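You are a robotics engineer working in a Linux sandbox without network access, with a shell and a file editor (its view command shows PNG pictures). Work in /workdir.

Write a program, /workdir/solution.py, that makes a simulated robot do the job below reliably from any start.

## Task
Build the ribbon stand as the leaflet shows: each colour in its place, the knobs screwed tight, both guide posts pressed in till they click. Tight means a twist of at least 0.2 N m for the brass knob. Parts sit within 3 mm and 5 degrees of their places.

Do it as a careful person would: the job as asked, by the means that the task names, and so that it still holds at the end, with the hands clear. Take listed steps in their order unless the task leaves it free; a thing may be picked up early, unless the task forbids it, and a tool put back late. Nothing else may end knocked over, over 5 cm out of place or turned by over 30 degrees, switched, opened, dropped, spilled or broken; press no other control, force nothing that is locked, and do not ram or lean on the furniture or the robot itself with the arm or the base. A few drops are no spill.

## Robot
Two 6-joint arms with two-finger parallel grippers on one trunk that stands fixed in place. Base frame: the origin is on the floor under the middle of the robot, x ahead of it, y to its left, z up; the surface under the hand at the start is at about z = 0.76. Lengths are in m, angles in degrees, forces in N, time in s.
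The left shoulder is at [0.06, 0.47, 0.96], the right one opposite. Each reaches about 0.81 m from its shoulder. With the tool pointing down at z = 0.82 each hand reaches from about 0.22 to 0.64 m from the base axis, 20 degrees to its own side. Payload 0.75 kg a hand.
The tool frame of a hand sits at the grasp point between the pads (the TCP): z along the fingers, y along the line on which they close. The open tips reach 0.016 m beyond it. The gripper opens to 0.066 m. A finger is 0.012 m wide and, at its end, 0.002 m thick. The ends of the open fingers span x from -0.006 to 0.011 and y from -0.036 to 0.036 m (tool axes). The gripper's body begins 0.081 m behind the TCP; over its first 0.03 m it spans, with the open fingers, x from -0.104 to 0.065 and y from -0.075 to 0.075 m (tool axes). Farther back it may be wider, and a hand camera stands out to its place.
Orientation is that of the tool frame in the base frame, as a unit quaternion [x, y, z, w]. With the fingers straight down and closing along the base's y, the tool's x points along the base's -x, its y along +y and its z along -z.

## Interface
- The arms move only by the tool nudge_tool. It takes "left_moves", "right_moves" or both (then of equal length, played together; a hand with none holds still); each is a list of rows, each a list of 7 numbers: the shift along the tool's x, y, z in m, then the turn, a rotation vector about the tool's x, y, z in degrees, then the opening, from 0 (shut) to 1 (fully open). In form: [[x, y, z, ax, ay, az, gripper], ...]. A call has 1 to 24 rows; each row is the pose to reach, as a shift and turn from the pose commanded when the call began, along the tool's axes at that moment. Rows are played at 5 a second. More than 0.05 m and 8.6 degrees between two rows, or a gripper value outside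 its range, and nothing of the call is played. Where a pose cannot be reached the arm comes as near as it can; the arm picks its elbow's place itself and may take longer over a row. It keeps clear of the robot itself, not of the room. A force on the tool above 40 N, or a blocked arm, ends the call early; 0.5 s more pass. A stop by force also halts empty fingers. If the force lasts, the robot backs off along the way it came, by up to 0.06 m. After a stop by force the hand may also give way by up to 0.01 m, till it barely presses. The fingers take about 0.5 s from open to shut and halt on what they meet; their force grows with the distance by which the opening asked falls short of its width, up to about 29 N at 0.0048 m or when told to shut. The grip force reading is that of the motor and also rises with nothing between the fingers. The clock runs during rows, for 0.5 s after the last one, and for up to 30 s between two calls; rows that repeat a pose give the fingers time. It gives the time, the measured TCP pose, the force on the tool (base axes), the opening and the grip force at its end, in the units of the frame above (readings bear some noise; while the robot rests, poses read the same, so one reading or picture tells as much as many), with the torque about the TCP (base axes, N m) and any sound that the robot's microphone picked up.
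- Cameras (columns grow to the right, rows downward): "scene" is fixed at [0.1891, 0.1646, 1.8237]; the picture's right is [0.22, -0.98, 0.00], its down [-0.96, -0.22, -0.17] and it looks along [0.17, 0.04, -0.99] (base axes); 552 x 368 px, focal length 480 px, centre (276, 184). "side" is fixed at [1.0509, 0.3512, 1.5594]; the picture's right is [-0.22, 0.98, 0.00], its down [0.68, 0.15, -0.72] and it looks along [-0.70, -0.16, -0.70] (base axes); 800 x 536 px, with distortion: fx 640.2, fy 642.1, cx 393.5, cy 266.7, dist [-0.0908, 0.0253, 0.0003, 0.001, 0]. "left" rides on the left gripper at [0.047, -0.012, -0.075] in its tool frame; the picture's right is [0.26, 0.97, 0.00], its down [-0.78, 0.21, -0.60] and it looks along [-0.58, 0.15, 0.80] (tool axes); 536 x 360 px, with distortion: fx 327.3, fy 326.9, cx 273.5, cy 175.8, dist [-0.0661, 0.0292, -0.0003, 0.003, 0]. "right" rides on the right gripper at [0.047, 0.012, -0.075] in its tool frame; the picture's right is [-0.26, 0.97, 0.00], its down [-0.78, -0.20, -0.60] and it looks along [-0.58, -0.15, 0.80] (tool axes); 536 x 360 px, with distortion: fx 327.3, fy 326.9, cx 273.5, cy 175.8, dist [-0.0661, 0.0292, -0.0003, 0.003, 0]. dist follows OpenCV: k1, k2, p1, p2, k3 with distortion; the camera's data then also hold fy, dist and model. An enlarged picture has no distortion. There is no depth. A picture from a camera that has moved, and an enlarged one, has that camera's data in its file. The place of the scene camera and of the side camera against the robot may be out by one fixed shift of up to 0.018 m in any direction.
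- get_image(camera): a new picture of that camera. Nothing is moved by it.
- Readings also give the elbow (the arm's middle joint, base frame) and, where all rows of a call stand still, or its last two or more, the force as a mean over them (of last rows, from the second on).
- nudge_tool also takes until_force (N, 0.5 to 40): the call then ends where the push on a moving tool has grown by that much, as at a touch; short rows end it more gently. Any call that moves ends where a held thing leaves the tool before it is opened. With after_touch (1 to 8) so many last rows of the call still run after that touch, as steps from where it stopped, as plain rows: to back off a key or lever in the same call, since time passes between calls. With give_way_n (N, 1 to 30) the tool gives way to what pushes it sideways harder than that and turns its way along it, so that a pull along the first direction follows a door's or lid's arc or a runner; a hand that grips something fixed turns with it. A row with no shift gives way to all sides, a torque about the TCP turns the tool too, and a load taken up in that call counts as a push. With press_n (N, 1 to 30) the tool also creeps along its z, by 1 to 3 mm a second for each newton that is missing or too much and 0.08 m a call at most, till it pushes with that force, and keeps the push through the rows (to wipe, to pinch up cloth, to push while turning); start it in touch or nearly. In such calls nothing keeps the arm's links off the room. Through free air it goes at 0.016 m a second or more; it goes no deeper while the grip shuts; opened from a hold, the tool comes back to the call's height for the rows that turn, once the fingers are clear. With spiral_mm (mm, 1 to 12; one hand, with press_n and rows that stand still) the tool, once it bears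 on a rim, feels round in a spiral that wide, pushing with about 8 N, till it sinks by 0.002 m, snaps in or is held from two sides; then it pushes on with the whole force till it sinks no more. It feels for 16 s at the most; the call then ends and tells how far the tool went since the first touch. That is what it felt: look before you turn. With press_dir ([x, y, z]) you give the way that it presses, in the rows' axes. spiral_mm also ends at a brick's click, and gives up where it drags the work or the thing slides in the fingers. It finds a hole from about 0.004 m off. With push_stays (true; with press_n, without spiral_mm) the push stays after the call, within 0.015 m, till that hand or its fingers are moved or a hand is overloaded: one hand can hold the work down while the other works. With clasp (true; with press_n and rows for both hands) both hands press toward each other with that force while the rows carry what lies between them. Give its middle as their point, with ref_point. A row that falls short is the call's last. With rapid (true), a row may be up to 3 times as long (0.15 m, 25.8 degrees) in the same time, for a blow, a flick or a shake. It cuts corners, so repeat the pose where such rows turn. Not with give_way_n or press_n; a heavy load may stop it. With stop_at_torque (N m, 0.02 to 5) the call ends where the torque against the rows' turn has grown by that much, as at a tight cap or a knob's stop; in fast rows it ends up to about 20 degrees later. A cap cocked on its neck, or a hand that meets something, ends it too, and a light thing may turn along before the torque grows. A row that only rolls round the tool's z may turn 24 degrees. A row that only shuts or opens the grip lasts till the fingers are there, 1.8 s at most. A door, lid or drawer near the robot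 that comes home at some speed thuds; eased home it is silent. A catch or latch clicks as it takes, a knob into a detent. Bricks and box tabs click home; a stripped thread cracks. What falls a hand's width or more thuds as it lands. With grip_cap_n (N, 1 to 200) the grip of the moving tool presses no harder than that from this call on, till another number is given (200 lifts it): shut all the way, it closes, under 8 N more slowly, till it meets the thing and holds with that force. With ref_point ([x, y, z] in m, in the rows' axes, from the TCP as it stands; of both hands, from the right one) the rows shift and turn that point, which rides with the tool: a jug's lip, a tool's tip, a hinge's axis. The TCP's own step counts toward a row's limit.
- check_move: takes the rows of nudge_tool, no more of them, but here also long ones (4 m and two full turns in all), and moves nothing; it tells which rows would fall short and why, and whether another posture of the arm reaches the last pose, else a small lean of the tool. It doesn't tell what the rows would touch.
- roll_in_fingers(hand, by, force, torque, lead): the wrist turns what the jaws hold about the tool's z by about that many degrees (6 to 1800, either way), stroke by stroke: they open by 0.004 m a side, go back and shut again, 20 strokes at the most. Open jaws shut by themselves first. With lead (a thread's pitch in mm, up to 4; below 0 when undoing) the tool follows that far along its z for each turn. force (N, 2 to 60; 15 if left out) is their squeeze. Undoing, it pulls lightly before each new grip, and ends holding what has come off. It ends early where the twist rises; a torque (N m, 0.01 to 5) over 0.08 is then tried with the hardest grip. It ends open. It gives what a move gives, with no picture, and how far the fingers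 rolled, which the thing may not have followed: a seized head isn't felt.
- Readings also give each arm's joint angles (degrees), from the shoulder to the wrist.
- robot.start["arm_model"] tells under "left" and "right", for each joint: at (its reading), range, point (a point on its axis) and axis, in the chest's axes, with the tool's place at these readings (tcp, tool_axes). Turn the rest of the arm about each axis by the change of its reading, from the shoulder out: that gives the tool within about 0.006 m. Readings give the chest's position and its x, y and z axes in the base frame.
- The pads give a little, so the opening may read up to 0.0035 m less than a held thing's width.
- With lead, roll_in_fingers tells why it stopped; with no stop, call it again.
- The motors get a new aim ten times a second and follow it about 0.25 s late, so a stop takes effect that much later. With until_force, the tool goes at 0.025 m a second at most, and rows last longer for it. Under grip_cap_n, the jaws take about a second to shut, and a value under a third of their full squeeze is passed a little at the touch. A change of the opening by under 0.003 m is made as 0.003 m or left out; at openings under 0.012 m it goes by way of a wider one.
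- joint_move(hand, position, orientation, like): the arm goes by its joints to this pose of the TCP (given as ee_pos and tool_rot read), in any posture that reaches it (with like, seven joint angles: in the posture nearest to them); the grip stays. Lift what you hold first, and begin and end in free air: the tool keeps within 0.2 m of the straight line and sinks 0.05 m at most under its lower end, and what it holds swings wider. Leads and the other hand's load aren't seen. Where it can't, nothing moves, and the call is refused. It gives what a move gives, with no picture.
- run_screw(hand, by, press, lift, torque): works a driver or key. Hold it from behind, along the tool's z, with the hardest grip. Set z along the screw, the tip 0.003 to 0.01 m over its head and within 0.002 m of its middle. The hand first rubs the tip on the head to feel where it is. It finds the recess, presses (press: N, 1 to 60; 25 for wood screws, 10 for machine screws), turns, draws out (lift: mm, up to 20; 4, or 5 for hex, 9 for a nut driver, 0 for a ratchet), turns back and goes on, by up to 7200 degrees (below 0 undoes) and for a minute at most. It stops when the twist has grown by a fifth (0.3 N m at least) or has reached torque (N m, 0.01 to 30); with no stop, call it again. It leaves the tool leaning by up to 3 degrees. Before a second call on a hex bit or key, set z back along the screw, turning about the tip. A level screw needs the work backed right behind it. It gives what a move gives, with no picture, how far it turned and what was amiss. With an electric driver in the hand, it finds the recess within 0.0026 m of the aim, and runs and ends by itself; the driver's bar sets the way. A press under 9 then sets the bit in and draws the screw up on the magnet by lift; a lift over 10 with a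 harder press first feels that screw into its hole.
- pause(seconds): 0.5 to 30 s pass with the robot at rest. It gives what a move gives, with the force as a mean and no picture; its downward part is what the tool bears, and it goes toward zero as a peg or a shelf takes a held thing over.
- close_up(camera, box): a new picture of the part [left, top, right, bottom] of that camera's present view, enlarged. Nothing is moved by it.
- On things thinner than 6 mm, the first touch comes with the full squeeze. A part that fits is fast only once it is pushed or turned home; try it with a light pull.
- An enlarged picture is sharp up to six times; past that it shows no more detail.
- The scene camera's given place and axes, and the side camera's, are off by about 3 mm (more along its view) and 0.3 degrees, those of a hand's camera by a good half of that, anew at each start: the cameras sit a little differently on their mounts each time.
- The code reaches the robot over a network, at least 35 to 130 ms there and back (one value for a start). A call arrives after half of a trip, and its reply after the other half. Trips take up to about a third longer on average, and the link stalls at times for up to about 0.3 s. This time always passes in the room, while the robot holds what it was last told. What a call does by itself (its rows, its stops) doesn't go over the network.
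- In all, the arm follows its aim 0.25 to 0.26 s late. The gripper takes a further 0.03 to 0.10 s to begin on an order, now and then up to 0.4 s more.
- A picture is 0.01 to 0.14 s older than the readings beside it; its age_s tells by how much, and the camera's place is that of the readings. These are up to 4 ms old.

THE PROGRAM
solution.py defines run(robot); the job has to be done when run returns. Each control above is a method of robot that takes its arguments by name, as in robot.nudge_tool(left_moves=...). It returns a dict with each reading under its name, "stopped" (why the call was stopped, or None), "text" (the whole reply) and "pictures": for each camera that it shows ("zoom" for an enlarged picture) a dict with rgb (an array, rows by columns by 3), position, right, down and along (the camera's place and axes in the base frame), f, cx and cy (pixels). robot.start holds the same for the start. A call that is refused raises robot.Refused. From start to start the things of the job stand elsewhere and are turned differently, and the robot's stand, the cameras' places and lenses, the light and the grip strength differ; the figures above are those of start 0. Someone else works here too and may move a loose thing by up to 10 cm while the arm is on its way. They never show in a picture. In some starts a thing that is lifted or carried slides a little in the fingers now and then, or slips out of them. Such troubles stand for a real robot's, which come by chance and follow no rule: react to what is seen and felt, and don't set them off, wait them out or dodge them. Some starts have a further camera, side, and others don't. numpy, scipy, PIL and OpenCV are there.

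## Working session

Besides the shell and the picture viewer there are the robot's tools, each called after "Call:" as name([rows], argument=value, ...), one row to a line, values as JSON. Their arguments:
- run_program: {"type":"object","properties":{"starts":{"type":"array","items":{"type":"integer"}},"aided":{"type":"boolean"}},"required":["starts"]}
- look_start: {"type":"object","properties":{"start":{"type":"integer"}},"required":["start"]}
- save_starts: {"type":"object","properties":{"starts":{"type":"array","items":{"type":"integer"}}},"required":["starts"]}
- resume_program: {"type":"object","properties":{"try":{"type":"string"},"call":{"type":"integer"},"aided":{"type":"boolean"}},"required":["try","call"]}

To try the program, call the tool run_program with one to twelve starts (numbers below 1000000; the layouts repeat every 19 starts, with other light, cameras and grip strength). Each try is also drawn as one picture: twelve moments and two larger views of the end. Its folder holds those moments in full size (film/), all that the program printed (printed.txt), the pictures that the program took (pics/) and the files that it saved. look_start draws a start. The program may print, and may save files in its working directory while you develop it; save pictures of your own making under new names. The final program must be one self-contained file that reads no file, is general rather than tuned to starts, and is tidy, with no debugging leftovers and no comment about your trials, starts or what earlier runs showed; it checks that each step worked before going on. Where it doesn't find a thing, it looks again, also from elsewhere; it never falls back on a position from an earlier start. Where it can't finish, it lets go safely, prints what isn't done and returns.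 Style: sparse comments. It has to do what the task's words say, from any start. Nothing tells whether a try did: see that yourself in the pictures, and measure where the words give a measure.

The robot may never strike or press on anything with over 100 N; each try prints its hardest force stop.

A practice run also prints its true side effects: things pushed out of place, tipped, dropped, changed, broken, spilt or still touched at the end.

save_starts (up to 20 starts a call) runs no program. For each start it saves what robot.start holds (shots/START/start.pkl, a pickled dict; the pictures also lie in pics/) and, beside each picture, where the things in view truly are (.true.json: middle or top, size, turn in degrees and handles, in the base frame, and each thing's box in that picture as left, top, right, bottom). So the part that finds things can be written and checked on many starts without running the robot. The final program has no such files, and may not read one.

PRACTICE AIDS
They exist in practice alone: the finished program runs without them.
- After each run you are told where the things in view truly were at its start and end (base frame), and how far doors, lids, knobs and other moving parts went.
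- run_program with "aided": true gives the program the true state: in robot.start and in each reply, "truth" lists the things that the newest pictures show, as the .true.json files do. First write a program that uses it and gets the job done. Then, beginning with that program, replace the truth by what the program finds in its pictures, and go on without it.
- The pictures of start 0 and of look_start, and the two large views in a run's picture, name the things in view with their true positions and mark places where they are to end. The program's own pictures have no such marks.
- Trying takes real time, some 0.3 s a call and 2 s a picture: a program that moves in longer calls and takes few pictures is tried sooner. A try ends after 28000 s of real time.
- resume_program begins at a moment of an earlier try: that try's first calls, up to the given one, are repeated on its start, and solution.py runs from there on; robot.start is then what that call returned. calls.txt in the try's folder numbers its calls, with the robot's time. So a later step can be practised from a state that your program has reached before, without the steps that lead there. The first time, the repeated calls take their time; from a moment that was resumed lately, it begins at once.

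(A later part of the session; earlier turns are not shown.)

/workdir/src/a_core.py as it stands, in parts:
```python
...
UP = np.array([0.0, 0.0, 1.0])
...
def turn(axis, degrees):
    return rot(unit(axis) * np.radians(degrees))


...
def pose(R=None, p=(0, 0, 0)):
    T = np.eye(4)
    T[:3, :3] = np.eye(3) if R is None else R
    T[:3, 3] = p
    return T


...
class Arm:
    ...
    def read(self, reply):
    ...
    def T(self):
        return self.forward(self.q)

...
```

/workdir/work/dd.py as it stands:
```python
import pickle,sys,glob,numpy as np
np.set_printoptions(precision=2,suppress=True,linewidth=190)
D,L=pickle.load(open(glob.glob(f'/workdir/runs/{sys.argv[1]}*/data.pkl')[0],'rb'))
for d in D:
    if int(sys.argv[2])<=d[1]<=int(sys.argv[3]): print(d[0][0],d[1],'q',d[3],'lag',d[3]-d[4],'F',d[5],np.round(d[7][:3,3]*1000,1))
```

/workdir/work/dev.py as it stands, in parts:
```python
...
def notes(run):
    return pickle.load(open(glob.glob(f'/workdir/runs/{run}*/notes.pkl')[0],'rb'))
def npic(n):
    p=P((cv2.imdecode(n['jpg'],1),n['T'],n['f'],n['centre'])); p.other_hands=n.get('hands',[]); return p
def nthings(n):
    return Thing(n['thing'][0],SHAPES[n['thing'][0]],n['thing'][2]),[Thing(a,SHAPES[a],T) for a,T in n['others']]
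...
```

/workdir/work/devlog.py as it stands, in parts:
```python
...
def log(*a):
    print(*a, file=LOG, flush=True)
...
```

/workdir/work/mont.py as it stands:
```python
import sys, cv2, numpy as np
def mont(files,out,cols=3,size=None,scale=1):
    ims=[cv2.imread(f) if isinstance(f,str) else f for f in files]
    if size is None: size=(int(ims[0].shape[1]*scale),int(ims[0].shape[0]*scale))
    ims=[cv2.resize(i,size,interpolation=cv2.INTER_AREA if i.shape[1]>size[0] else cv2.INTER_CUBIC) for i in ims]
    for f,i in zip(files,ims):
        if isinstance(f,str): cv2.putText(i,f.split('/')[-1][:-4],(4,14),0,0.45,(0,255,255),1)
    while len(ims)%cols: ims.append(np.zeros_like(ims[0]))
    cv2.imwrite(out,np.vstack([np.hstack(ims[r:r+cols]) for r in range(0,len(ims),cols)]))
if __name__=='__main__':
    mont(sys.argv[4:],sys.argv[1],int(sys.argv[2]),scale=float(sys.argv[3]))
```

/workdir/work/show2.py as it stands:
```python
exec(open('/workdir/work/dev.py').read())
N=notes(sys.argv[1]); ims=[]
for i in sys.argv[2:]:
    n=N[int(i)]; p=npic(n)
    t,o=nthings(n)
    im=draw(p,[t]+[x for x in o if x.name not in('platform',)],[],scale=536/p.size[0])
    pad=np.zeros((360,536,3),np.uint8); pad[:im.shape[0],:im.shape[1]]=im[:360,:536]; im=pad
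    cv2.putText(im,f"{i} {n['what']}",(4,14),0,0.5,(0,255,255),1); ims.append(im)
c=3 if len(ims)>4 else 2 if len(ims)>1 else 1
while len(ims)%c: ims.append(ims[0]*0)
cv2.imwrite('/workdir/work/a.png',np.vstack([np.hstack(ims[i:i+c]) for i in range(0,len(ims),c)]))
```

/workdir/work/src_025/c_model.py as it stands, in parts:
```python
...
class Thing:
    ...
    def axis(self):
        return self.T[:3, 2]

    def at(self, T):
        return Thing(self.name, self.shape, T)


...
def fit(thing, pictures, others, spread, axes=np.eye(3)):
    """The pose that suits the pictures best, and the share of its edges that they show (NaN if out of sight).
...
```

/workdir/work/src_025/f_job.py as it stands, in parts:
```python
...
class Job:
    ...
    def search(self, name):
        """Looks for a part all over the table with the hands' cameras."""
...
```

View /workdir/work/a.png

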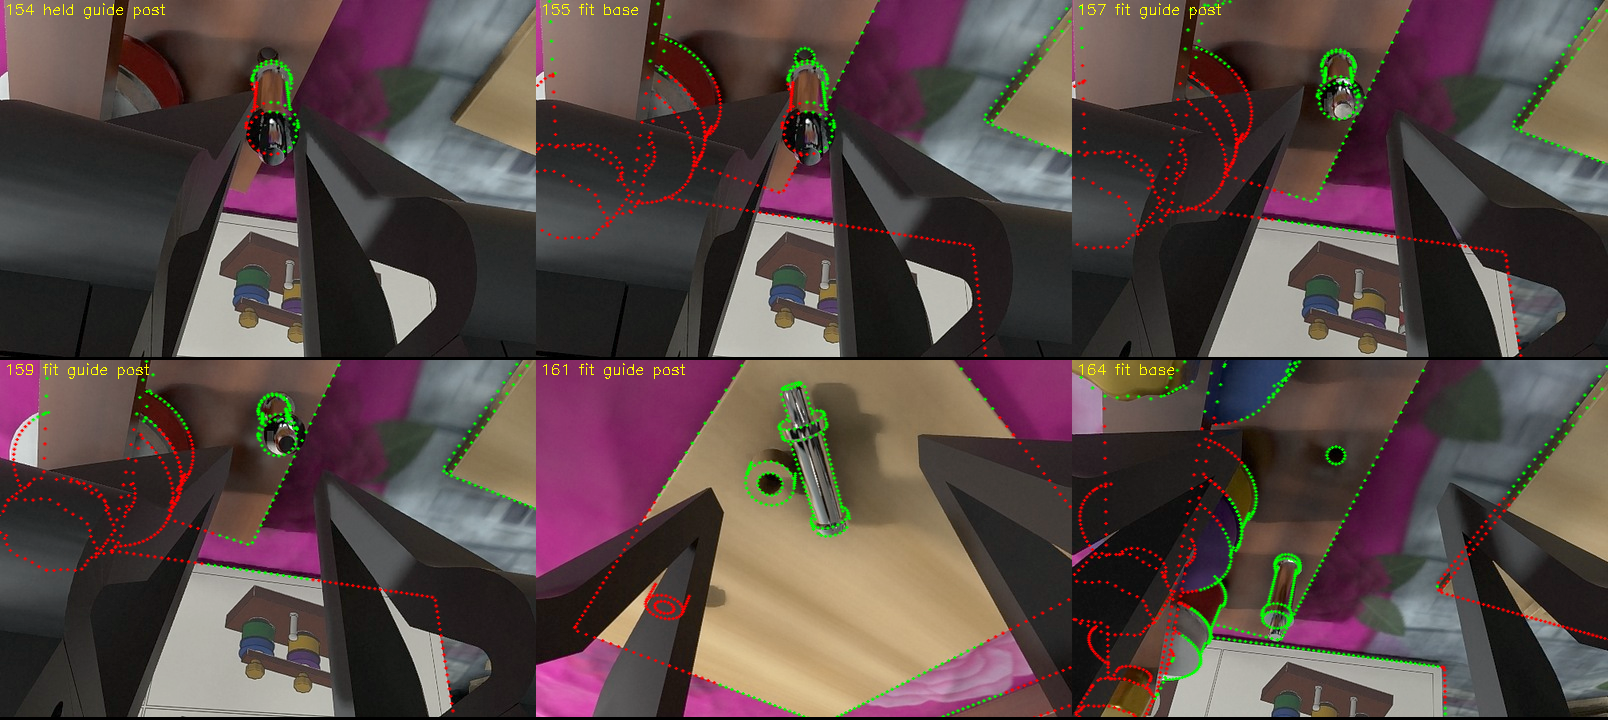

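```bash
cd /workdir && grep -n "guide post" runs/027_start1927/log.txt | head -12 | cut -c1-220; cat > work/flip.py <<'E'
exec(open('/workdir/work/dev.py').read())
for run in sorted(glob.glob('/workdir/runs/027_*')):
    N=notes(os.path.basename(run)); out=[]
    for i,n in enumerate(N):
        if n['thing'] and n['thing'][0]=='guide post' and (n['what'].startswith('fit') or n['what'].startswith('examined')):
            t,o=nthings(n); p=npic(n)
            if abs(t.axis[2])>0.5: continue
            a=fit(t,[p],o,[1.5,1.5,1.5,2,2,2])[1]
            f=t.at(t.T@pose(turn([1,0,0],180),UP*0.0673))
            b=fit(f,[p],o,[1.5,1.5,1.5,2,2,2])[1]
            out.append("%d%s %.2f/%.2f"%(i,n['what'][0],a,b))
            if len(out)>9: break
    print(os.path.basename(run),' '.join(out),flush=True)
E
OMP_NUM_THREADS=1 python3 work/flip.py; python3 work/show2.py 027_start1927 146 148 149 150
```

```text
18:  found guide post [('0.39', [316.0, -45.0, 775.0], '0.04'), ('0.25', [249.0, -34.0, 766.0], '0.02'), ('0.15', [462.0, -193.0, 766.0], '0.03'), ('0.15', [220.0, 619.0, 765.0], '-0.02'), ('0.14', [220.0, 648.0, 766.0],
19:  found guide post [('0.48', [315.0, -45.0, 776.0], '0.00'), ('0.34', [258.0, -30.0, 770.0], '-0.14'), ('0.21', [329.0, -31.0, 773.0], '0.12'), ('0.06', [330.0, -51.0, 795.0], '0.98'), ('0.01', [311.0, -28.0, 777.0], 
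20:  #4 examined guide post 0.64 [0.71 0.59 0.68] [315. -45. 776.] 0.46 [0. 0. 0.] [0. 0. 0.] 
21:  #5 examined guide post 0.64 [0.71 0.59 0.69] [315. -45. 776.] 0.46 [0. 0. 0.] [0. 0. 0.] 
22:  #6 examined guide post 0.57 [0.61 0.7  0.43] [256. -30. 770.] 0.34 [0. 0. 0.] [0. 0. 0.] 
23:  #7 examined guide post 0.32 [0.36 0.35 0.29] [329. -32. 772.] 0.31 [0. 0. 0.] [0. 0. 0.] 
24:  found guide post [('0.31', [258.0, -33.0, 766.0], '0.00'), ('0.00', [331.0, -54.0, 795.0], '1.00'), ('0.00', [419.0, -67.0, 796.0], '1.00')]
25:  #8 examined guide post 0.52 [0.57 0.59 0.45] [248. -33. 770.] 0.24 [0. 0. 0.] [0. 0. 0.] 
26:  #9 examined guide post 0.47 [0.59 0.4  0.53] [257. -31. 768.] 0.29 [0. 0. 0.] [0. 0. 0.] 
234:  #87 fit guide post 0.61 [ 0.3 -0.   0. ] [ 0.6 -0.5  0.2] 
290:  #107 fit guide post 0.61 [ 0.1 -0.8 -1.1] [-0.8  0.7  0.8] 
291:  #108 fit guide post 0.67 [-0.1 -0.1 -0.4] [ 1.  -2.  -1.4] 
027_start1919 1e 0.64/0.57 2e 0.64/0.58 3e 0.31/0.36 4e 0.53/0.41 5e 0.34/0.43 85f 0.63/0.48 102f 0.56/0.55 115f 0.64/0.58 116f 0.57/0.49 129f 0.68/0.45
027_start1920 4e 0.58/0.54 5e 0.58/0.54 6e 0.56/0.67 7e 0.55/0.47 8e 0.42/0.57 9e 0.41/0.49 10e 0.49/0.41 74f 0.68/0.63 101f 0.64/0.47 102f nan/nan
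027_start1923 12e 0.41/0.54 13e 0.37/0.50 14e 0.53/0.44 15e 0.39/0.36 16e 0.60/0.44 17e 0.32/0.42 18e 0.35/0.42 19e 0.26/0.21 20e 0.32/0.30 21e 0.26/0.22
027_start1925 3e 0.62/0.55 4e 0.62/0.55 5e 0.54/0.41 6e 0.37/0.36 7e 0.54/0.50 8e 0.54/0.50 9e 0.33/0.26 69f 0.80/0.53 70f nan/nan 81f 0.72/0.66
027_start1927 4e 0.70/0.59 5e 0.70/0.59 6e 0.56/0.50 7e 0.38/0.31 8e 0.58/0.58 9e 0.57/0.57 87f 0.60/0.53 107f 0.62/0.51 108f 0.67/0.74 117f nan/nan
027_start1928 1e 0.54/0.59 2e 0.55/0.60 3e 0.53/0.49 4e 0.29/0.31 5e 0.64/0.58 6e 0.59/0.65 7e 0.31/0.25 76f 0.63/0.48 100f 0.26/0.24 101f nan/nan
027_start1930 4e 0.72/0.61 5e 0.72/0.62 6e 0.43/0.47 8e 0.64/0.56 9e 0.64/0.55 10e 0.41/0.58 11e 0.24/0.19 78f 0.71/0.62 79f 0.73/0.66 120f 0.75/0.71
027_start1931 7e 0.54/0.47 8e 0.54/0.52 9e 0.31/0.25 10e 0.27/0.31 11e 0.65/0.56 12e 0.64/0.56 82f 0.68/0.55 97f 0.73/0.66 110f 0.63/0.59 111f 0.54/0.46
027_start1932 1e 0.58/0.51 2e 0.51/0.59 86f 0.58/0.50 95f nan/nan 113e 0.56/0.50 114e 0.56/0.50 115e 0.50/0.55 120e 0.32/0.25 125e 0.27/0.25 136f 0.65/0.66
027_start1933 1e 0.64/0.55 2e 0.64/0.55 3e 0.43/0.52 4e 0.44/0.40 5e 0.28/0.25 6e 0.58/0.48 7e 0.47/0.57 8e 0.34/0.27 102f 0.68/0.68 115f 0.76/0.79
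027_start1934 6e 0.58/0.70 7e 0.58/0.71 8e 0.69/0.57 9e 0.28/0.27 10e 0.35/0.31
027_start1940 3e 0.62/0.51 4e 0.62/0.52 5e 0.51/0.62 6e 0.30/0.20 7e 0.70/0.61 8e 0.69/0.62 9e 0.41/0.40 122e 0.60/0.52 123e 0.60/0.53 141e 0.63/0.51
```

View /workdir/work/a.png

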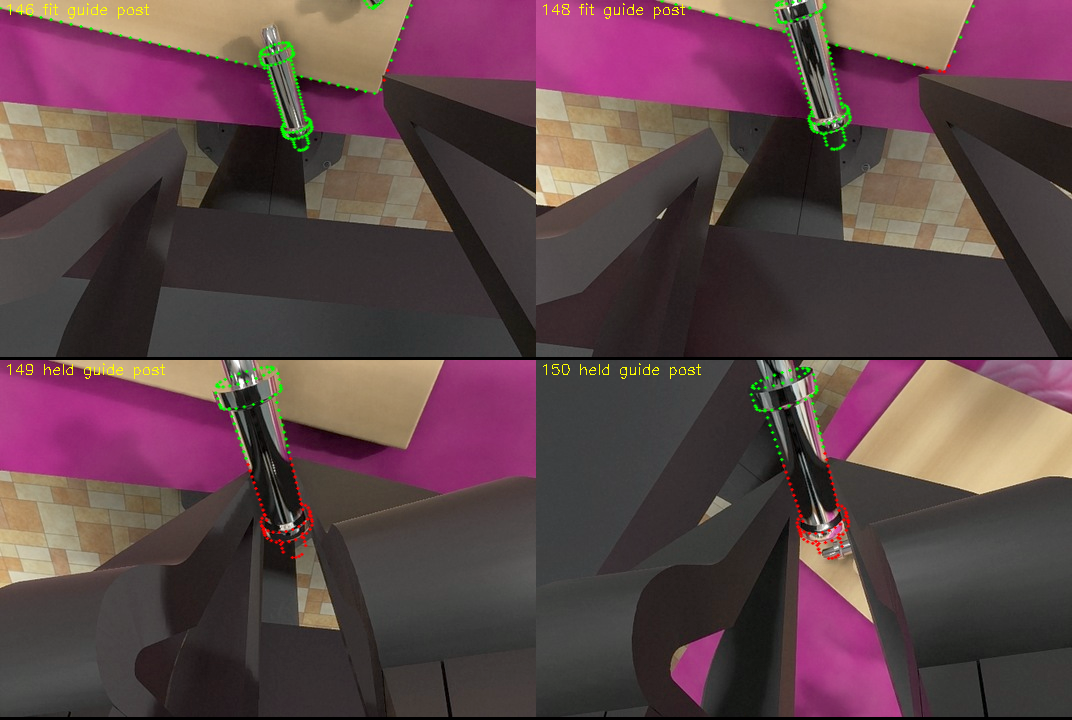

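```bash
cd /workdir && grep -n -B42 -A12 "TROUBLE the knob is not on its stud" runs/027_start1932/log.txt | cut -c1-200; echo; grep -n -B22 -A12 "TROUBLE the knob is not on its stud" runs/027_start1928/log.txt | cut -c1-200
```

```text
328-    settled 1 [-0.6  -0.14] above 5.3 askew 0.22
329-    sunk 1 above 0.6 beyond 0.13 [ 3.2 -1.7  3.8]
330-  gripped 0.0262 33.0 [-0.49  1.05 -0.25]
331-  #97 held knob 0.80 [-0.3  0.5 -0.5] [-0.3  1.1  1.1] G [ 9.8  0.7 20. ] [-0.52 -0.02 -0.86] w 26.2
332-  #98 held knob 0.83 [ 0.1 -0.  -0.6] [-0.1  0.4 -0.2] G [10.   0.7 19.4] [-0.52 -0.02 -0.85] w 26.2
333-    settled 0 [ 2.67 -0.74] above 4.1 askew -0.16
334-    sunk 3 above 1.7 beyond 0.55 [-6.   6.3  8.9]
335-  #99 fit knob 0.73 [-0.8  1.   0.5] [0.6 0.8 1.2] 
336-  plan 0 0.0
337-  #100 fit knob 0.73 [-0.1 -0.5  0.2] [-1.4 -1.9  0.5] 
338-  #101 fit knob 0.72 [-0.1  0.3  0.1] [-0.1  0.4 -0.3] 
339-    settled 1 [-0.47  0.72] above 0.1 askew 0.36
340-    settled 2 [-0.72  0.72] above 4.1 askew 0.02
341-    sunk 1 above 0.6 beyond -0.03 [-6.1  7.7  3.4]
342-  gripped 0.0262 33.6 [-3.4  -1.17 -3.42]
343-    slid 0.7379797109300364 0.8240109365713022
344-  #102 held knob 0.82 [0.3 0.3 0.2] [-0.2  5.2 -0.1] G [ 4.4  0.4 23.7] [-0.08 -0.01 -1.  ] w 26.2
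345-  SNAP 644 fetched 999.7 cpu 45
346-  #103 held knob 0.64 [ 0.7 -0.1  1.2] [-0.  -0.1 -5.7] G [ 5.1  0.2 24.8] [-0.08  0.   -1.  ] w 26.2
347-  #104 fit base 0.62 [ 0.3 -0.2  0.3] [-0.1 -0.1  0.1] 
348-    settled 7 [ 0.71 -0.15] above 3.9 askew 0.42
349-    sunk 2 above 6.5 beyond 1.20 [-11.9   5.3  12.1]
350-  entered 1.5 [0.02 0.14 8.22]
351-    slid 0.7208067412280368 0.7932977722955386
352-  #105 held knob 0.79 [-0.3  0.1  1.8] [ 0.2  1.4 -4.7] G [ 5.   0.1 26.7] [-0.1   0.01 -0.99] w 26.2
353-  #106 fit base 0.66 [-0.1  0.1  0.1] [-0.  -0.  -0.1] 
354-    settled 5 [-0.13  0.32] above 5.8 askew 0.68
355-    sunk 1 above 4.7 beyond 0.64 [-7.   3.2  9.3]
356-  entered -0.3 [0.41 1.15 6.42]
357-  #107 held knob 0.76 [-0.3  0.   0.3] [ 0.  -0.1 -0.2] G [ 4.8  0.1 27. ] [-0.1   0.01 -0.99] w 26.2
358-  #108 fit base 0.60 [-0.  -0.2 -0.2] [ 0.  0. -0.] 
359-    settled 3 [-0.38  0.41] above 4.6 askew 0.28
360-    sunk 2 above 4.4 beyond 0.79 [-9.3  3.7 13. ]
361-  entered -0.6 [-0.12 -1.76  6.1 ]
362-    push [-2.8  1.8  7.2] [464.43 310.57 875.92] 
363-    push [-1.9  0.  13.3] [464.52 310.57 875.82] 
364-    stroke twist 0.05 w 26.2 [-0.4 -3.5 13. ]
365-  HEARD 683 1048.9 ['heard: thud'] {'heard': 'thud'}
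366-    settled 1 [-1.39  1.51] above 9.3 askew 0.14
367-    sunk 1 above -0.6 beyond -0.10 [-1.5  0.3  3.7]
368-    regrip [-1.47  2.04  0.55]
369-    settled 2 [-1.04  0.15] above -0.1 askew -0.48
370:TROUBLE the knob is not on its stud
371-  #109 survey
372-  #110 fit base 0.74 [ 3.   0.8 -1.3] [ 0.1  0.  -0.2] 
373-STEP knob True
374-  SNAP 714 step 1071.1 cpu 49
375-  #111 fit base 0.63 [-0.7  0.7  1.6] [-0.1  0.1  0.1] 
376-  #112 examined knob 0.12 [0.28 0.19 0.16] [462. 321. 860.] 0.00 [0. 0. 0.] [0. 0. 0.] 
377-  found guide post [('0.33', [463.0, 1.0, 775.0], '-0.00'), ('0.15', [446.0, -2.0, 775.0], '-0.06'), ('0.13', [439.0, 4.0, 797.0], '0.95'), ('0.10', [492.0, 69.0, 796.0], '-0.98'), ('0.09', [468.0
378-  #113 examined guide post 0.59 [0.59 0.61 0.57] [463.   2. 775.] 0.31 [0. 0. 0.] [0. 0. 0.] 
379-  #114 examined guide post 0.59 [0.58 0.61 0.57] [463.   2. 775.] 0.31 [0. 0. 0.] [0. 0. 0.] 
380-  #115 examined guide post 0.47 [0.46 0.45 0.5 ] [452.  -1. 775.] 0.28 [0. 0. 0.] [0. 0. 0.] 
381-  #116 examined guide post 0.24 [0.34 0.14 0.34] [439.   6. 796.] 0.17 [0. 0. 0.] [0. 0. 0.] 
382-  found guide post [('0.32', [509.0, 69.0, 775.0], '0.01'), ('0.29', [362.0, 269.0, 866.0], '0.98'), ('0.27', [385.0, 258.0, 867.0], '1.00'), ('0.21', [390.0, 297.0, 866.0], '1.00'), ('0.17', [366

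575-    settled 0 [-0.57 -0.7 ] above -0.0 askew 0.00
576-    push [0.7 0.8 5.1] [520.39 219.63 863.15] 
577-    push [11.4 -6.2 13.5] [520.61 219.94 863.15] 
578-    stroke twist 0.11 w 26.1 [-4.   0.2  4.2]
579-    regrip [-2.49 -1.23  3.08]
580-    settled 3 [-1.26  0.2 ] above 0.4 askew 0.53
581-    push [ 5.  -1.3 11.6] [521.19 219.23 861.04] 
582-  HEARD 1046 1694.4 ['stopped in row 23 (left hand): the torque grew by the amount asked; the commanded pose is now the measured one'] {}
583-    push [-6.2  3.5  0.4] [521.49 220.91 859.23] 
584-    push [-2.8  0.9  5.1] [521.48 220.98 859.1 ] 
585-    push [12.9 -6.2 12.4] [521.64 220.94 859.  ] 
586-    tighten j6 100.9 lag 2.25 twist 0.24 w 26.5 [11.2 -5.8 12. ]
587-    tighten j6 102.7 lag 2.41 twist 0.23 w 26.5 [ 8.4 -3.9  9.3]
588-    tighten j6 104.8 lag 2.32 twist 0.22 w 26.5 [ 2.5 -2.1  5.9]
589-    tighten j6 107.3 lag 1.78 twist 0.17 w 26.1 [ 4.  -2.6  6.5]
590-    tighten j6 109.1 lag 2.04 twist 0.28 w 26.1 [-0.1  1.   3.6]
591-    tighten j6 111.1 lag 1.96 twist 0.22 w 26.1 [ 9.3 -5.3  6.7]
592-    tighten j6 112.6 lag 2.51 twist 0.30 w 26.1 [ 4.6 -2.5  5.6]
593-    tighten j6 114.9 lag 2.17 twist 0.24 w 26.1 [12.8 -6.6 10. ]
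594-    stroke twist 0.24 w 26.1 [12.8 -6.6 10. ]
595-    regrip [-5.51 -1.96  1.21]
596-    settled 2 [-0.29 -0.44] above 13.1 askew 1.35
597:TROUBLE the knob is not on its stud
598-  #136 survey
599-  #137 fit base 0.73 [ 0.5  0.5 -0.6] [ 0.   0.  -0.4] 
600-STEP knob True
601-  SNAP 1086 step 1726.5 cpu 64
602-  #138 fit base 0.46 [-1.4  0.2  0.5] [-0.1 -0.2 -0. ] 
603-  #139 examined knob 0.49 [0.49 0.52 0.46] [519. 220. 861.] 0.49 [0. 0. 0.] [0. 0. 0.] 
604-  seat [ 0.45 -0.32  0.93] 1.1
605-    settled 0 [-0.8   1.22] above 8.1 askew 0.06
606-    sunk 2 above -3.1 beyond 0.23 [-5.6  2.3  2.2]
607-    regrip [-0.83  1.21  3.11]
608-    settled 1 [-0.7   0.21] above 0.2 askew -0.09
609-    push [-8.3  5.8  5.4] [520.53 219.47 861.47] 
```

```bash
cd /workdir && python3 work/show2.py 027_start1932 101 102 103 104 105 107; python3 work/dd.py 027_start1932 632 690 | cut -c1-170
```

```text
l 634 q [54.46 44.99 68.56  4.2  64.61 26.64] lag [ 0.06  0.13  0.18 -0.09  0.06 -0.14] F [ 3.  -2.2  4.2] [363.1  29.2 810.3]
l 635 q [54.51 44.99 68.53  4.01 64.93 26.68] lag [ 0.12  1.37  0.51  0.03 -0.26 -0.09] F [ 3.  -1.4 -0.7] [362.6  30.  810.5]
l 636 q [54.44 47.05 68.26  3.66 63.66 26.41] lag [ 0.03  0.43  0.55 -0.07  0.43  0.26] F [-8.1 11.2  2.3] [364.2  30.8 792.6]
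l 637 q [54.36 47.02 68.17  4.41 63.37 26.  ] lag [-0.04  1.48  0.46  0.04  0.22 -0.14] F [ 0.4 -0.8 -1.9] [363.8  28.5 793.4]
l 638 q [54.33 47.02 68.14  4.47 63.44 25.96] lag [-0.07  1.48  0.43  0.06 -0.27 -0.18] F [-0.2  0.7 -1.7] [363.8  28.7 793.5]
l 639 q [54.36 47.49 67.96  4.37 63.71 26.01] lag [-0.05  0.37  0.25 -0.05  0.38  0.04] F [-6.1  7.7  3.4] [363.2  29.8 789.9]
l 640 q [54.4  47.59 67.36  4.3  64.12 26.01] lag [-0.01  1.61 -0.35 -0.12  0.79  0.03] F [-7.3  9.9 -0.6] [364.   28.3 791.8]
l 641 q [54.37 47.59 67.15  4.36 64.24 25.98] lag [-0.03  1.61 -0.56 -0.06  0.91 -0.  ] F [-2.9  5.2  0. ] [364.5  27.7 792.8]
l 642 q [54.35 46.39 66.02  4.4  66.98 26.11] lag [-0.05  3.28  0.29 -0.01  0.17 -0.12] F [ 0.2  1.1 -5.8] [364.5  27.6 809.5]
l 645 q [21.86 17.85 98.71  0.26 58.83 53.75] lag [ 0.16  0.19  0.53  0.27 -0.06 -0.04] F [-4.4  1.8  1.9] [463.1 312.2 894.4]
l 648 q [21.81 19.01 98.58 -0.19 58.81 54.25] lag [ 0.11  0.24  0.93  0.07 -0.25  0.01] F [-9.6  3.8 -1.2] [463.3 314.  886.4]
l 649 q [21.72 19.05 98.5   0.07 58.42 54.19] lag [-0.01  1.66  0.55 -0.14 -0.04 -0.05] F [ 4.6 -1.7 -1.1] [464.9 313.2 886.5]
l 650 q [21.71 19.06 98.49  0.26 58.42 54.19] lag [-0.02  1.67  0.53 -0.21 -0.07 -0.05] F [ 5.3 -1.8 -1.3] [464.7 312.8 886.5]
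l 651 q [21.7  19.   98.56  0.27 58.31 54.18] lag [-0.02  1.61  0.61 -0.28 -0.32 -0.06] F [ 5.7 -2.4 -1.7] [464.7 312.7 886.6]
l 652 q [21.72 19.02 98.52  0.64 58.49 54.12] lag [-0.01  1.63  0.56  0.01 -0.29 -0.12] F [ 2.  -1.7 -2.6] [463.9 311.8 886.5]
l 653 q [21.72 19.04 98.48  0.53 58.54 54.07] lag [-0.01  1.65  0.52  0.41 -0.28 -0.17] F [ 1.9 -0.8 -1.7] [464.1 312.1 886.6]
l 654 q [21.73 18.97 98.51 -0.07 58.53 54.38] lag [ 0.    1.58  0.56  0.01 -0.36  0.14] F [ 3.   0.5 -3.8] [464.7 313.7 887. ]
l 655 q [21.74 18.97 98.47  0.3  58.79 54.31] lag [ 0.02  1.58  0.51 -0.1  -0.1   0.07] F [ 0.9 -2.2 -4.1] [463.6 312.8 887.2]
l 656 q [21.73 19.28 98.44  0.27 58.83 54.32] lag [ 0.01 -0.62  0.48  0.02  0.11  0.06] F [-10.    5.9   5.4] [463.3 313.1 885. ]
l 657 q [21.74 19.45 98.19  0.24 59.09 54.25] lag [ 0.02 -0.94  0.23 -0.01  0.37 -0.01] F [-11.9   5.3  12.1] [463.7 313.  884.8]
l 658 q [21.71 17.99 96.94  0.42 61.05 54.23] lag [-0.02  2.45  0.42 -0.04  0.23  0.31] F [ 0.   0.6 -6.2] [465.6 312.1 901.6]
l 661 q [22.28 18.61 98.37 -1.53 58.68 55.65] lag [-0.28  0.29  0.05  0.52 -0.02 -0.43] F [ 1.4 -1.   4.3] [465.7 313.5 890.7]
l 662 q [22.3  18.62 98.38 -0.99 59.01 55.98] lag [ 0.01  1.36  0.36  0.14 -0.08 -0.09] F [ 0.   0.5 -3. ] [463.8 312.4 890.4]
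l 663 q [22.34 18.57 98.4  -1.52 59.01 56.04] lag [ 0.04  1.31  0.38  0.03 -0.3  -0.04] F [-2.   0.5 -2.2] [464.4 313.6 890.8]
l 664 q [22.31 18.58 98.41 -1.42 59.35 56.09] lag [ 0.02  1.32  0.39 -0.28 -0.16  0.01] F [-1.9  0.5 -2.1] [463.2 314.  890.6]
l 665 q [22.33 18.53 98.44 -1.09 59.33 56.17] lag [ 0.03  1.27  0.42 -0.16  0.1   0.1 ] F [ 2.3 -0.2 -1.6] [462.7 313.  890.7]
l 666 q [22.34 18.57 98.34 -1.19 59.23 56.1 ] lag [0.04 1.31 0.32 0.34 0.17 0.03] F [ 3.2 -3.2 -0.6] [463.6 312.9 890.9]
l 667 q [22.34 19.36 98.38 -1.37 59.13 56.1 ] lag [ 0.04 -0.55  0.36 -0.04 -0.   -0.07] F [-7.   3.2  9.3] [463.  313.7 884.9]
l 668 q [22.19 18.28 97.85 -1.03 60.52 55.76] lag [-0.11  2.45  0.89  0.09 -0.24  0.05] F [ 0.1 -0.6 -6.9] [462.7 314.2 895.4]
l 671 q [22.71 18.22 99.04 -1.81 58.8  56.08] lag [-0.36 -0.35  0.75  0.41 -0.21 -0.32] F [ 2.2 -0.2  2.6] [461.4 312.8 890.5]
l 672 q [22.79 18.19 99.22 -1.59 58.41 56.21] lag [ 0.    1.24  0.86 -0.16 -0.   -0.19] F [ 5.6 -3.  -1.3] [461.2 311.4 889.8]
l 673 q [22.81 18.17 99.26 -1.95 57.81 56.39] lag [ 0.02  1.22  0.9  -0.04 -0.16 -0.01] F [ 3.8 -2.2 -1. ] [463.3 311.4 890. ]
l 674 q [22.78 18.19 99.23 -1.57 57.83 56.18] lag [-0.    1.24  0.87 -0.02 -0.21 -0.22] F [-1.  -0.7 -2.7] [462.9 310.5 889.9]
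l 675 q [22.76 18.91 99.15 -1.54 57.76 56.13] lag [-0.03 -0.51  0.8   0.16 -0.19 -0.11] F [-11.9   3.2   6.6] [462.7 310.7 884.9]
l 676 q [22.78 19.18 98.75 -1.6  58.19 56.08] lag [-0.01 -0.74  0.4   0.1   0.24 -0.16] F [-9.3  3.7 13. ] [463.2 310.6 884.7]
l 677 q [22.78 19.13 98.8  -1.58 58.09 56.08] lag [-0.    1.22  0.44  0.12  0.14 -0.16] F [-1.   1.1  2.1] [463.4 310.4 884.9]
l 678 q [22.82 19.16 98.74 -1.62 58.07 56.14] lag [ 0.03 -0.2   0.18  0.01  0.06 -0.1 ] F [-2.8  1.8  7.2] [463.6 310.1 884.9]
l 679 q [22.81 19.19 98.73 -1.62 58.06 56.14] lag [  0.02  -0.46  -0.04  -0.07  -0.   221.87] F [-1.9  0.  13.3] [463.7 310.1 884.8]
l 682 q [  23.39   19.26   98.38   -1.18   58.41 -165.03] lag [-0.03  1.27  0.3   0.02  0.28  0.04] F [-5.9  2.9 -2.7] [462.  304.7 885.7]
l 683 q [  23.45   19.28   98.33   -1.29   58.08 -164.94] lag [   0.03    1.29    0.24   -0.09   -0.05 -329.81] F [-2.   1.  -1.5] [463.3 303.9 885.9]
l 685 q [ 22.71  18.65  99.94  -1.54  56.15 163.53] lag [ 0.18  2.13  0.23  0.06 -0.27  0.4 ] F [11.4 -4.8 -1.3] [463.8 310.3 883.3]
l 686 q [ 22.75  18.62 100.04  -1.09  56.12 163.44] lag [-0.03  1.23  0.65 -0.01 -0.78  0.31] F [ 0.7  0.  -1.6] [462.7 309.  883. ]
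l 687 q [ 22.9   19.95 100.    -1.32  56.04 163.76] lag [ 0.12  0.15  0.62 -0.1  -0.25  0.32] F [-1.5  0.3  3.7] [461.3 309.1 873.2]
l 688 q [ 22.86  19.96  99.98  -1.78  56.2  163.49] lag [ 0.08  1.27  0.59  0.22 -0.6   0.06] F [ 2.1 -1.3 -0.9] [461.6 310.8 873.4]
l 689 q [ 22.88  19.97 100.01  -1.76  56.37 163.5 ] lag [ 0.1   1.29  0.62 -0.31 -0.87  0.07] F [ 4.  -1.6 -1.5] [460.8 311.  873.1]
l 690 q [ 22.89  19.97 100.01  -1.76  56.39 163.51] lag [ 0.11  1.29  0.62  0.13 -0.14  0.07] F [-2.3  0.9 -0.8] [460.7 311.  873.1]
```

View /workdir/work/a.png

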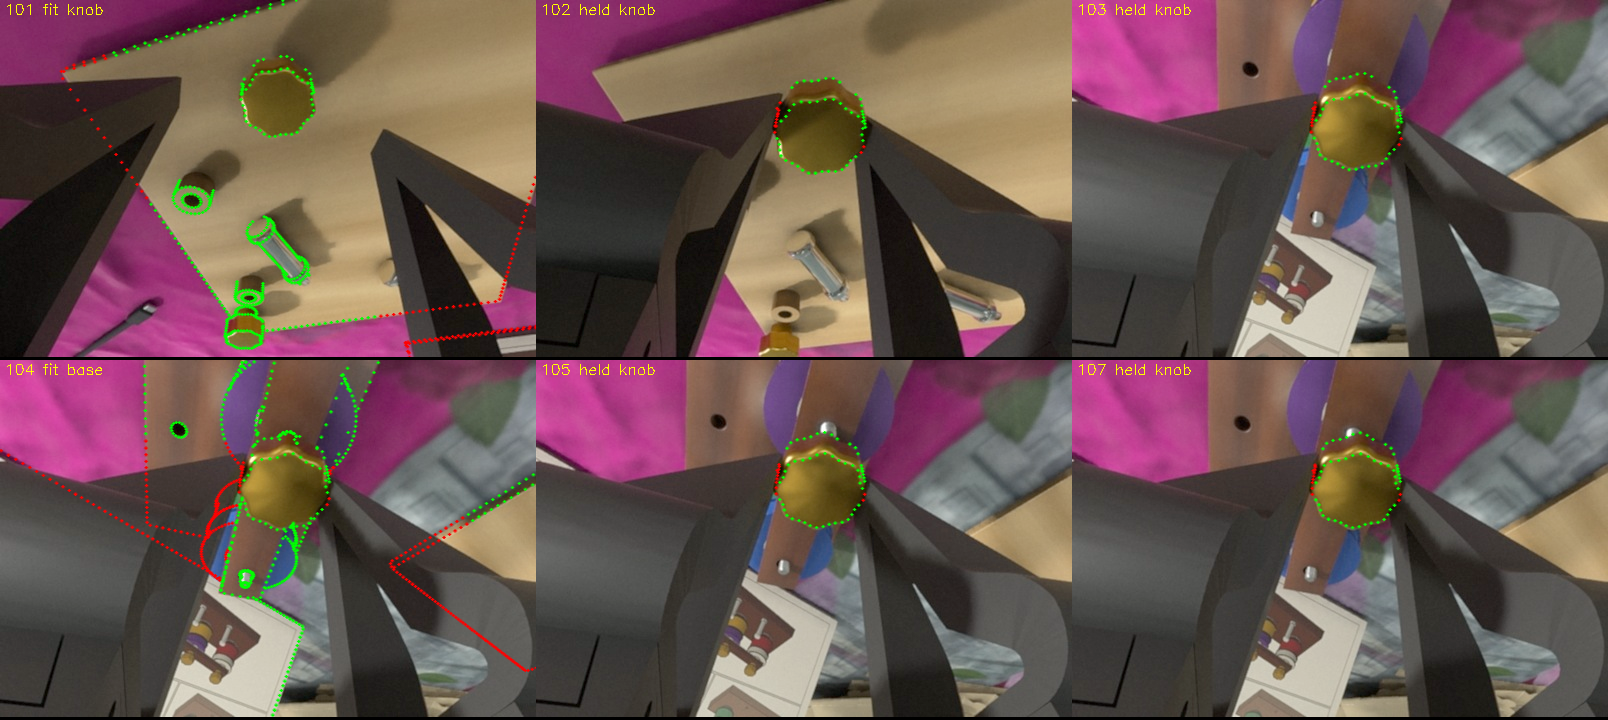

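```bash
cd /workdir && cat > work/kn.py <<'E'
import re,glob,sys
for f in sorted(glob.glob('/workdir/runs/%s_*/log.txt'%sys.argv[1])):
    L=open(f).read().split('\n'); on=False; line=''
    print('==',f.split('/')[-2])
    for l in L:
        if l.startswith('STEP'):
            if on and line: print('  ',line,'strokes',n,'tw',tw)
            on='knob' in l; line=''; n=0; tw=[]; G=''
        if not on: continue
        m=re.search(r'held knob (\S+).*G \[(.*?)\] \[(.*?)\]',l)
        if m: g=[float(x) for x in m[2].split()]; a=[float(x) for x in m[3].split()]; G='G(%.1f %.1f %.1f t%.0f)'%(*g,57*a[0])
        m=re.search(r'entered (\S+)',l)
        if m: line+=G+' e'+m[1]+' '
        if 'stroke twist' in l: n+=1
        m=re.search(r'tighten j6 (\S+) lag (\S+) twist (\S+)',l)
        if m: tw.append(float(m[3]))
        if 'stroke twist' in l and tw and tw[-1]!='|': tw.append('|')
        if 'TROUBLE' in l and line: line+=l[7:]+' '
E
python3 work/kn.py 027 | sed "s/, '|'/ |/g; s/, / /g" | cut -c1-230
```

```text
== 027_start1919
   G(-0.8 -0.2 19.5 t-0) e-0.6  strokes 7 tw [0.22 0.31 0.32 0.41 0.4 0.41 0.42 |]
   G(-0.1 -0.1 19.2 t-1) e-0.6  strokes 7 tw [0.25 0.28 0.36 0.41 0.44 |]
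   G(0.7 0.1 21.3 t0) e-1.0  strokes 7 tw [0.37 0.51 |]
== 027_start1920
   G(-1.0 0.2 17.5 t-0) e-1.0  strokes 7 tw [0.23 0.27 0.34 0.37 0.4 0.43 |]
   G(-3.0 0.1 20.3 t1) e-1.5  strokes 8 tw [0.17 0.29 0.32 0.31 0.3 0.38 0.26 0.33 | 0.23 0.32 0.36 0.37 0.35 0.33 0.28 0.25 |]
   G(-0.5 -0.0 21.5 t-0) e-1.2  strokes 7 tw [0.3 0.3 0.34 0.31 0.39 0.25 0.25 0.31 |]
== 027_start1923
   G(-0.1 0.1 17.1 t1) e-1.9  strokes 8 tw [0.29 0.28 0.33 0.31 0.24 0.26 0.24 0.32 | 0.19 0.19 0.25 0.33 0.34 0.36 0.3 0.4 |]
   G(-0.9 -0.2 20.2 t-3) e-1.5  strokes 7 tw [0.16 0.21 0.21 0.27 0.34 0.38 0.44 |]
   G(0.2 -0.0 21.2 t0) e-1.5  strokes 7 tw [0.3 0.32 0.38 0.42 0.38 0.39 0.34 0.35 |]
== 027_start1925
== 027_start1927
   G(0.6 -0.1 19.6 t0) e-2.2  strokes 7 tw [0.32 0.41 0.41 0.49 |]
   G(-0.9 0.1 19.7 t-1) e-2.0  strokes 7 tw [0.18 0.57 |]
   G(0.3 -0.2 19.4 t-0) e-1.2  strokes 7 tw [0.24 0.5 |]
== 027_start1928
   G(1.1 0.1 22.1 t-1) e-2.0  strokes 9 tw [0.18 0.22 0.21 0.24 0.19 0.22 0.16 0.35 | 0.29 0.28 0.32 0.22 0.29 0.22 0.29 0.18 | 0.31 0.25 0.31 0.27 0.18 0.2 0.23 0.2 |]
   G(-2.6 -0.4 20.7 t1) e-1.1  strokes 9 tw [0.23 0.21 0.3 0.29 0.21 0.31 0.3 0.31 | 0.21 0.17 0.3 0.31 0.2 0.29 0.33 0.24 | 0.21 0.19 0.26 0.28 0.28 0.27 0.33 0.21 |]
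   G(-3.6 -0.1 19.4 t-1) e-1.2  the knob is not on its stud  strokes 7 tw [0.24 0.23 0.22 0.17 0.28 0.22 0.3 0.24 |]
== 027_start1930
   G(-1.0 0.1 25.8 t-1) e-2.3  strokes 8 tw [0.14 0.13 0.18 0.18 0.19 0.25 0.21 0.24 | 0.2 0.21 0.25 0.26 0.3 0.32 0.37 0.42 |]
   G(-1.8 -0.0 19.2 t1) e-2.6  strokes 7 tw [0.3 0.34 0.4 0.38 0.44 |]
   G(-0.5 0.2 21.8 t-0) e-1.8  strokes 7 tw [0.29 0.39 0.32 0.34 0.28 0.4 0.41 0.44 |]
== 027_start1931
   G(-0.2 0.3 19.3 t-0) e-1.7  strokes 9 tw [0.06 0.2 0.2 0.19 0.26 0.26 0.34 0.33 | 0.14 0.28 0.29 0.38 0.31 0.36 0.2 0.32 |]
   G(-0.2 -0.0 20.6 t0) e-2.1  strokes 7 tw [0.16 0.32 0.34 0.42 0.35 0.28 |]
   G(-1.5 0.1 16.8 t-0) e-1.8  strokes 9 tw [0.18 0.28 0.26 | 0.24 0.17 0.19 0.2 0.13 0.19 0.17 0.28 | 0.12 0.19 0.25 0.22 0.31 0.37 0.02 0.14 |]
== 027_start1932
   G(0.3 0.7 19.3 t-5) e-1.2  strokes 7 tw [0.26 0.37 0.35 0.43 |]
   G(5.1 0.2 24.8 t-5) e1.5 G(5.0 0.1 26.7 t-6) e-0.3 G(4.8 0.1 27.0 t-6) e-0.6  the knob is not on its stud  strokes 1 tw []
   G(1.1 0.3 22.1 t0) e-0.8  strokes 7 tw [0.25 0.34 0.4 0.44 |]
== 027_start1933
   G(-0.2 0.2 21.3 t-4) e-0.5  strokes 7 tw [0.32 0.34 0.35 0.39 0.4 0.49 |]
   G(1.3 0.3 21.5 t-4) e-1.2  strokes 7 tw [0.33 0.37 0.4 0.5 |]
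   G(1.0 0.1 21.4 t-3) e-2.0  strokes 7 tw [0.28 0.29 0.43 |]
== 027_start1934
== 027_start1940
   G(-0.1 0.1 19.1 t1) e0.4 G(-0.0 0.0 19.5 t-1) e-0.5  strokes 7 tw [0.31 0.4 0.38 0.27 0.3 0.26 0.37 0.38 |]
   G(-0.5 -0.3 17.0 t1) e-0.9  the knob is not in its place  strokes 4 tw [0.31 0.44 |]
   G(-0.4 -0.2 19.9 t0) e0.1 G(-0.2 -0.2 19.6 t-0) e0.1 G(-0.2 -0.2 19.6 t-1) e0.8 G(0.0 -0.2 19.6 t-1) e0.8  the knob does not go in  strokes 0 tw []
   G(1.7 -0.3 22.4 t-2) e0.0 G(1.9 -0.3 22.4 t-2) e-0.3  strokes 7 tw [0.18 0.57 |]
```

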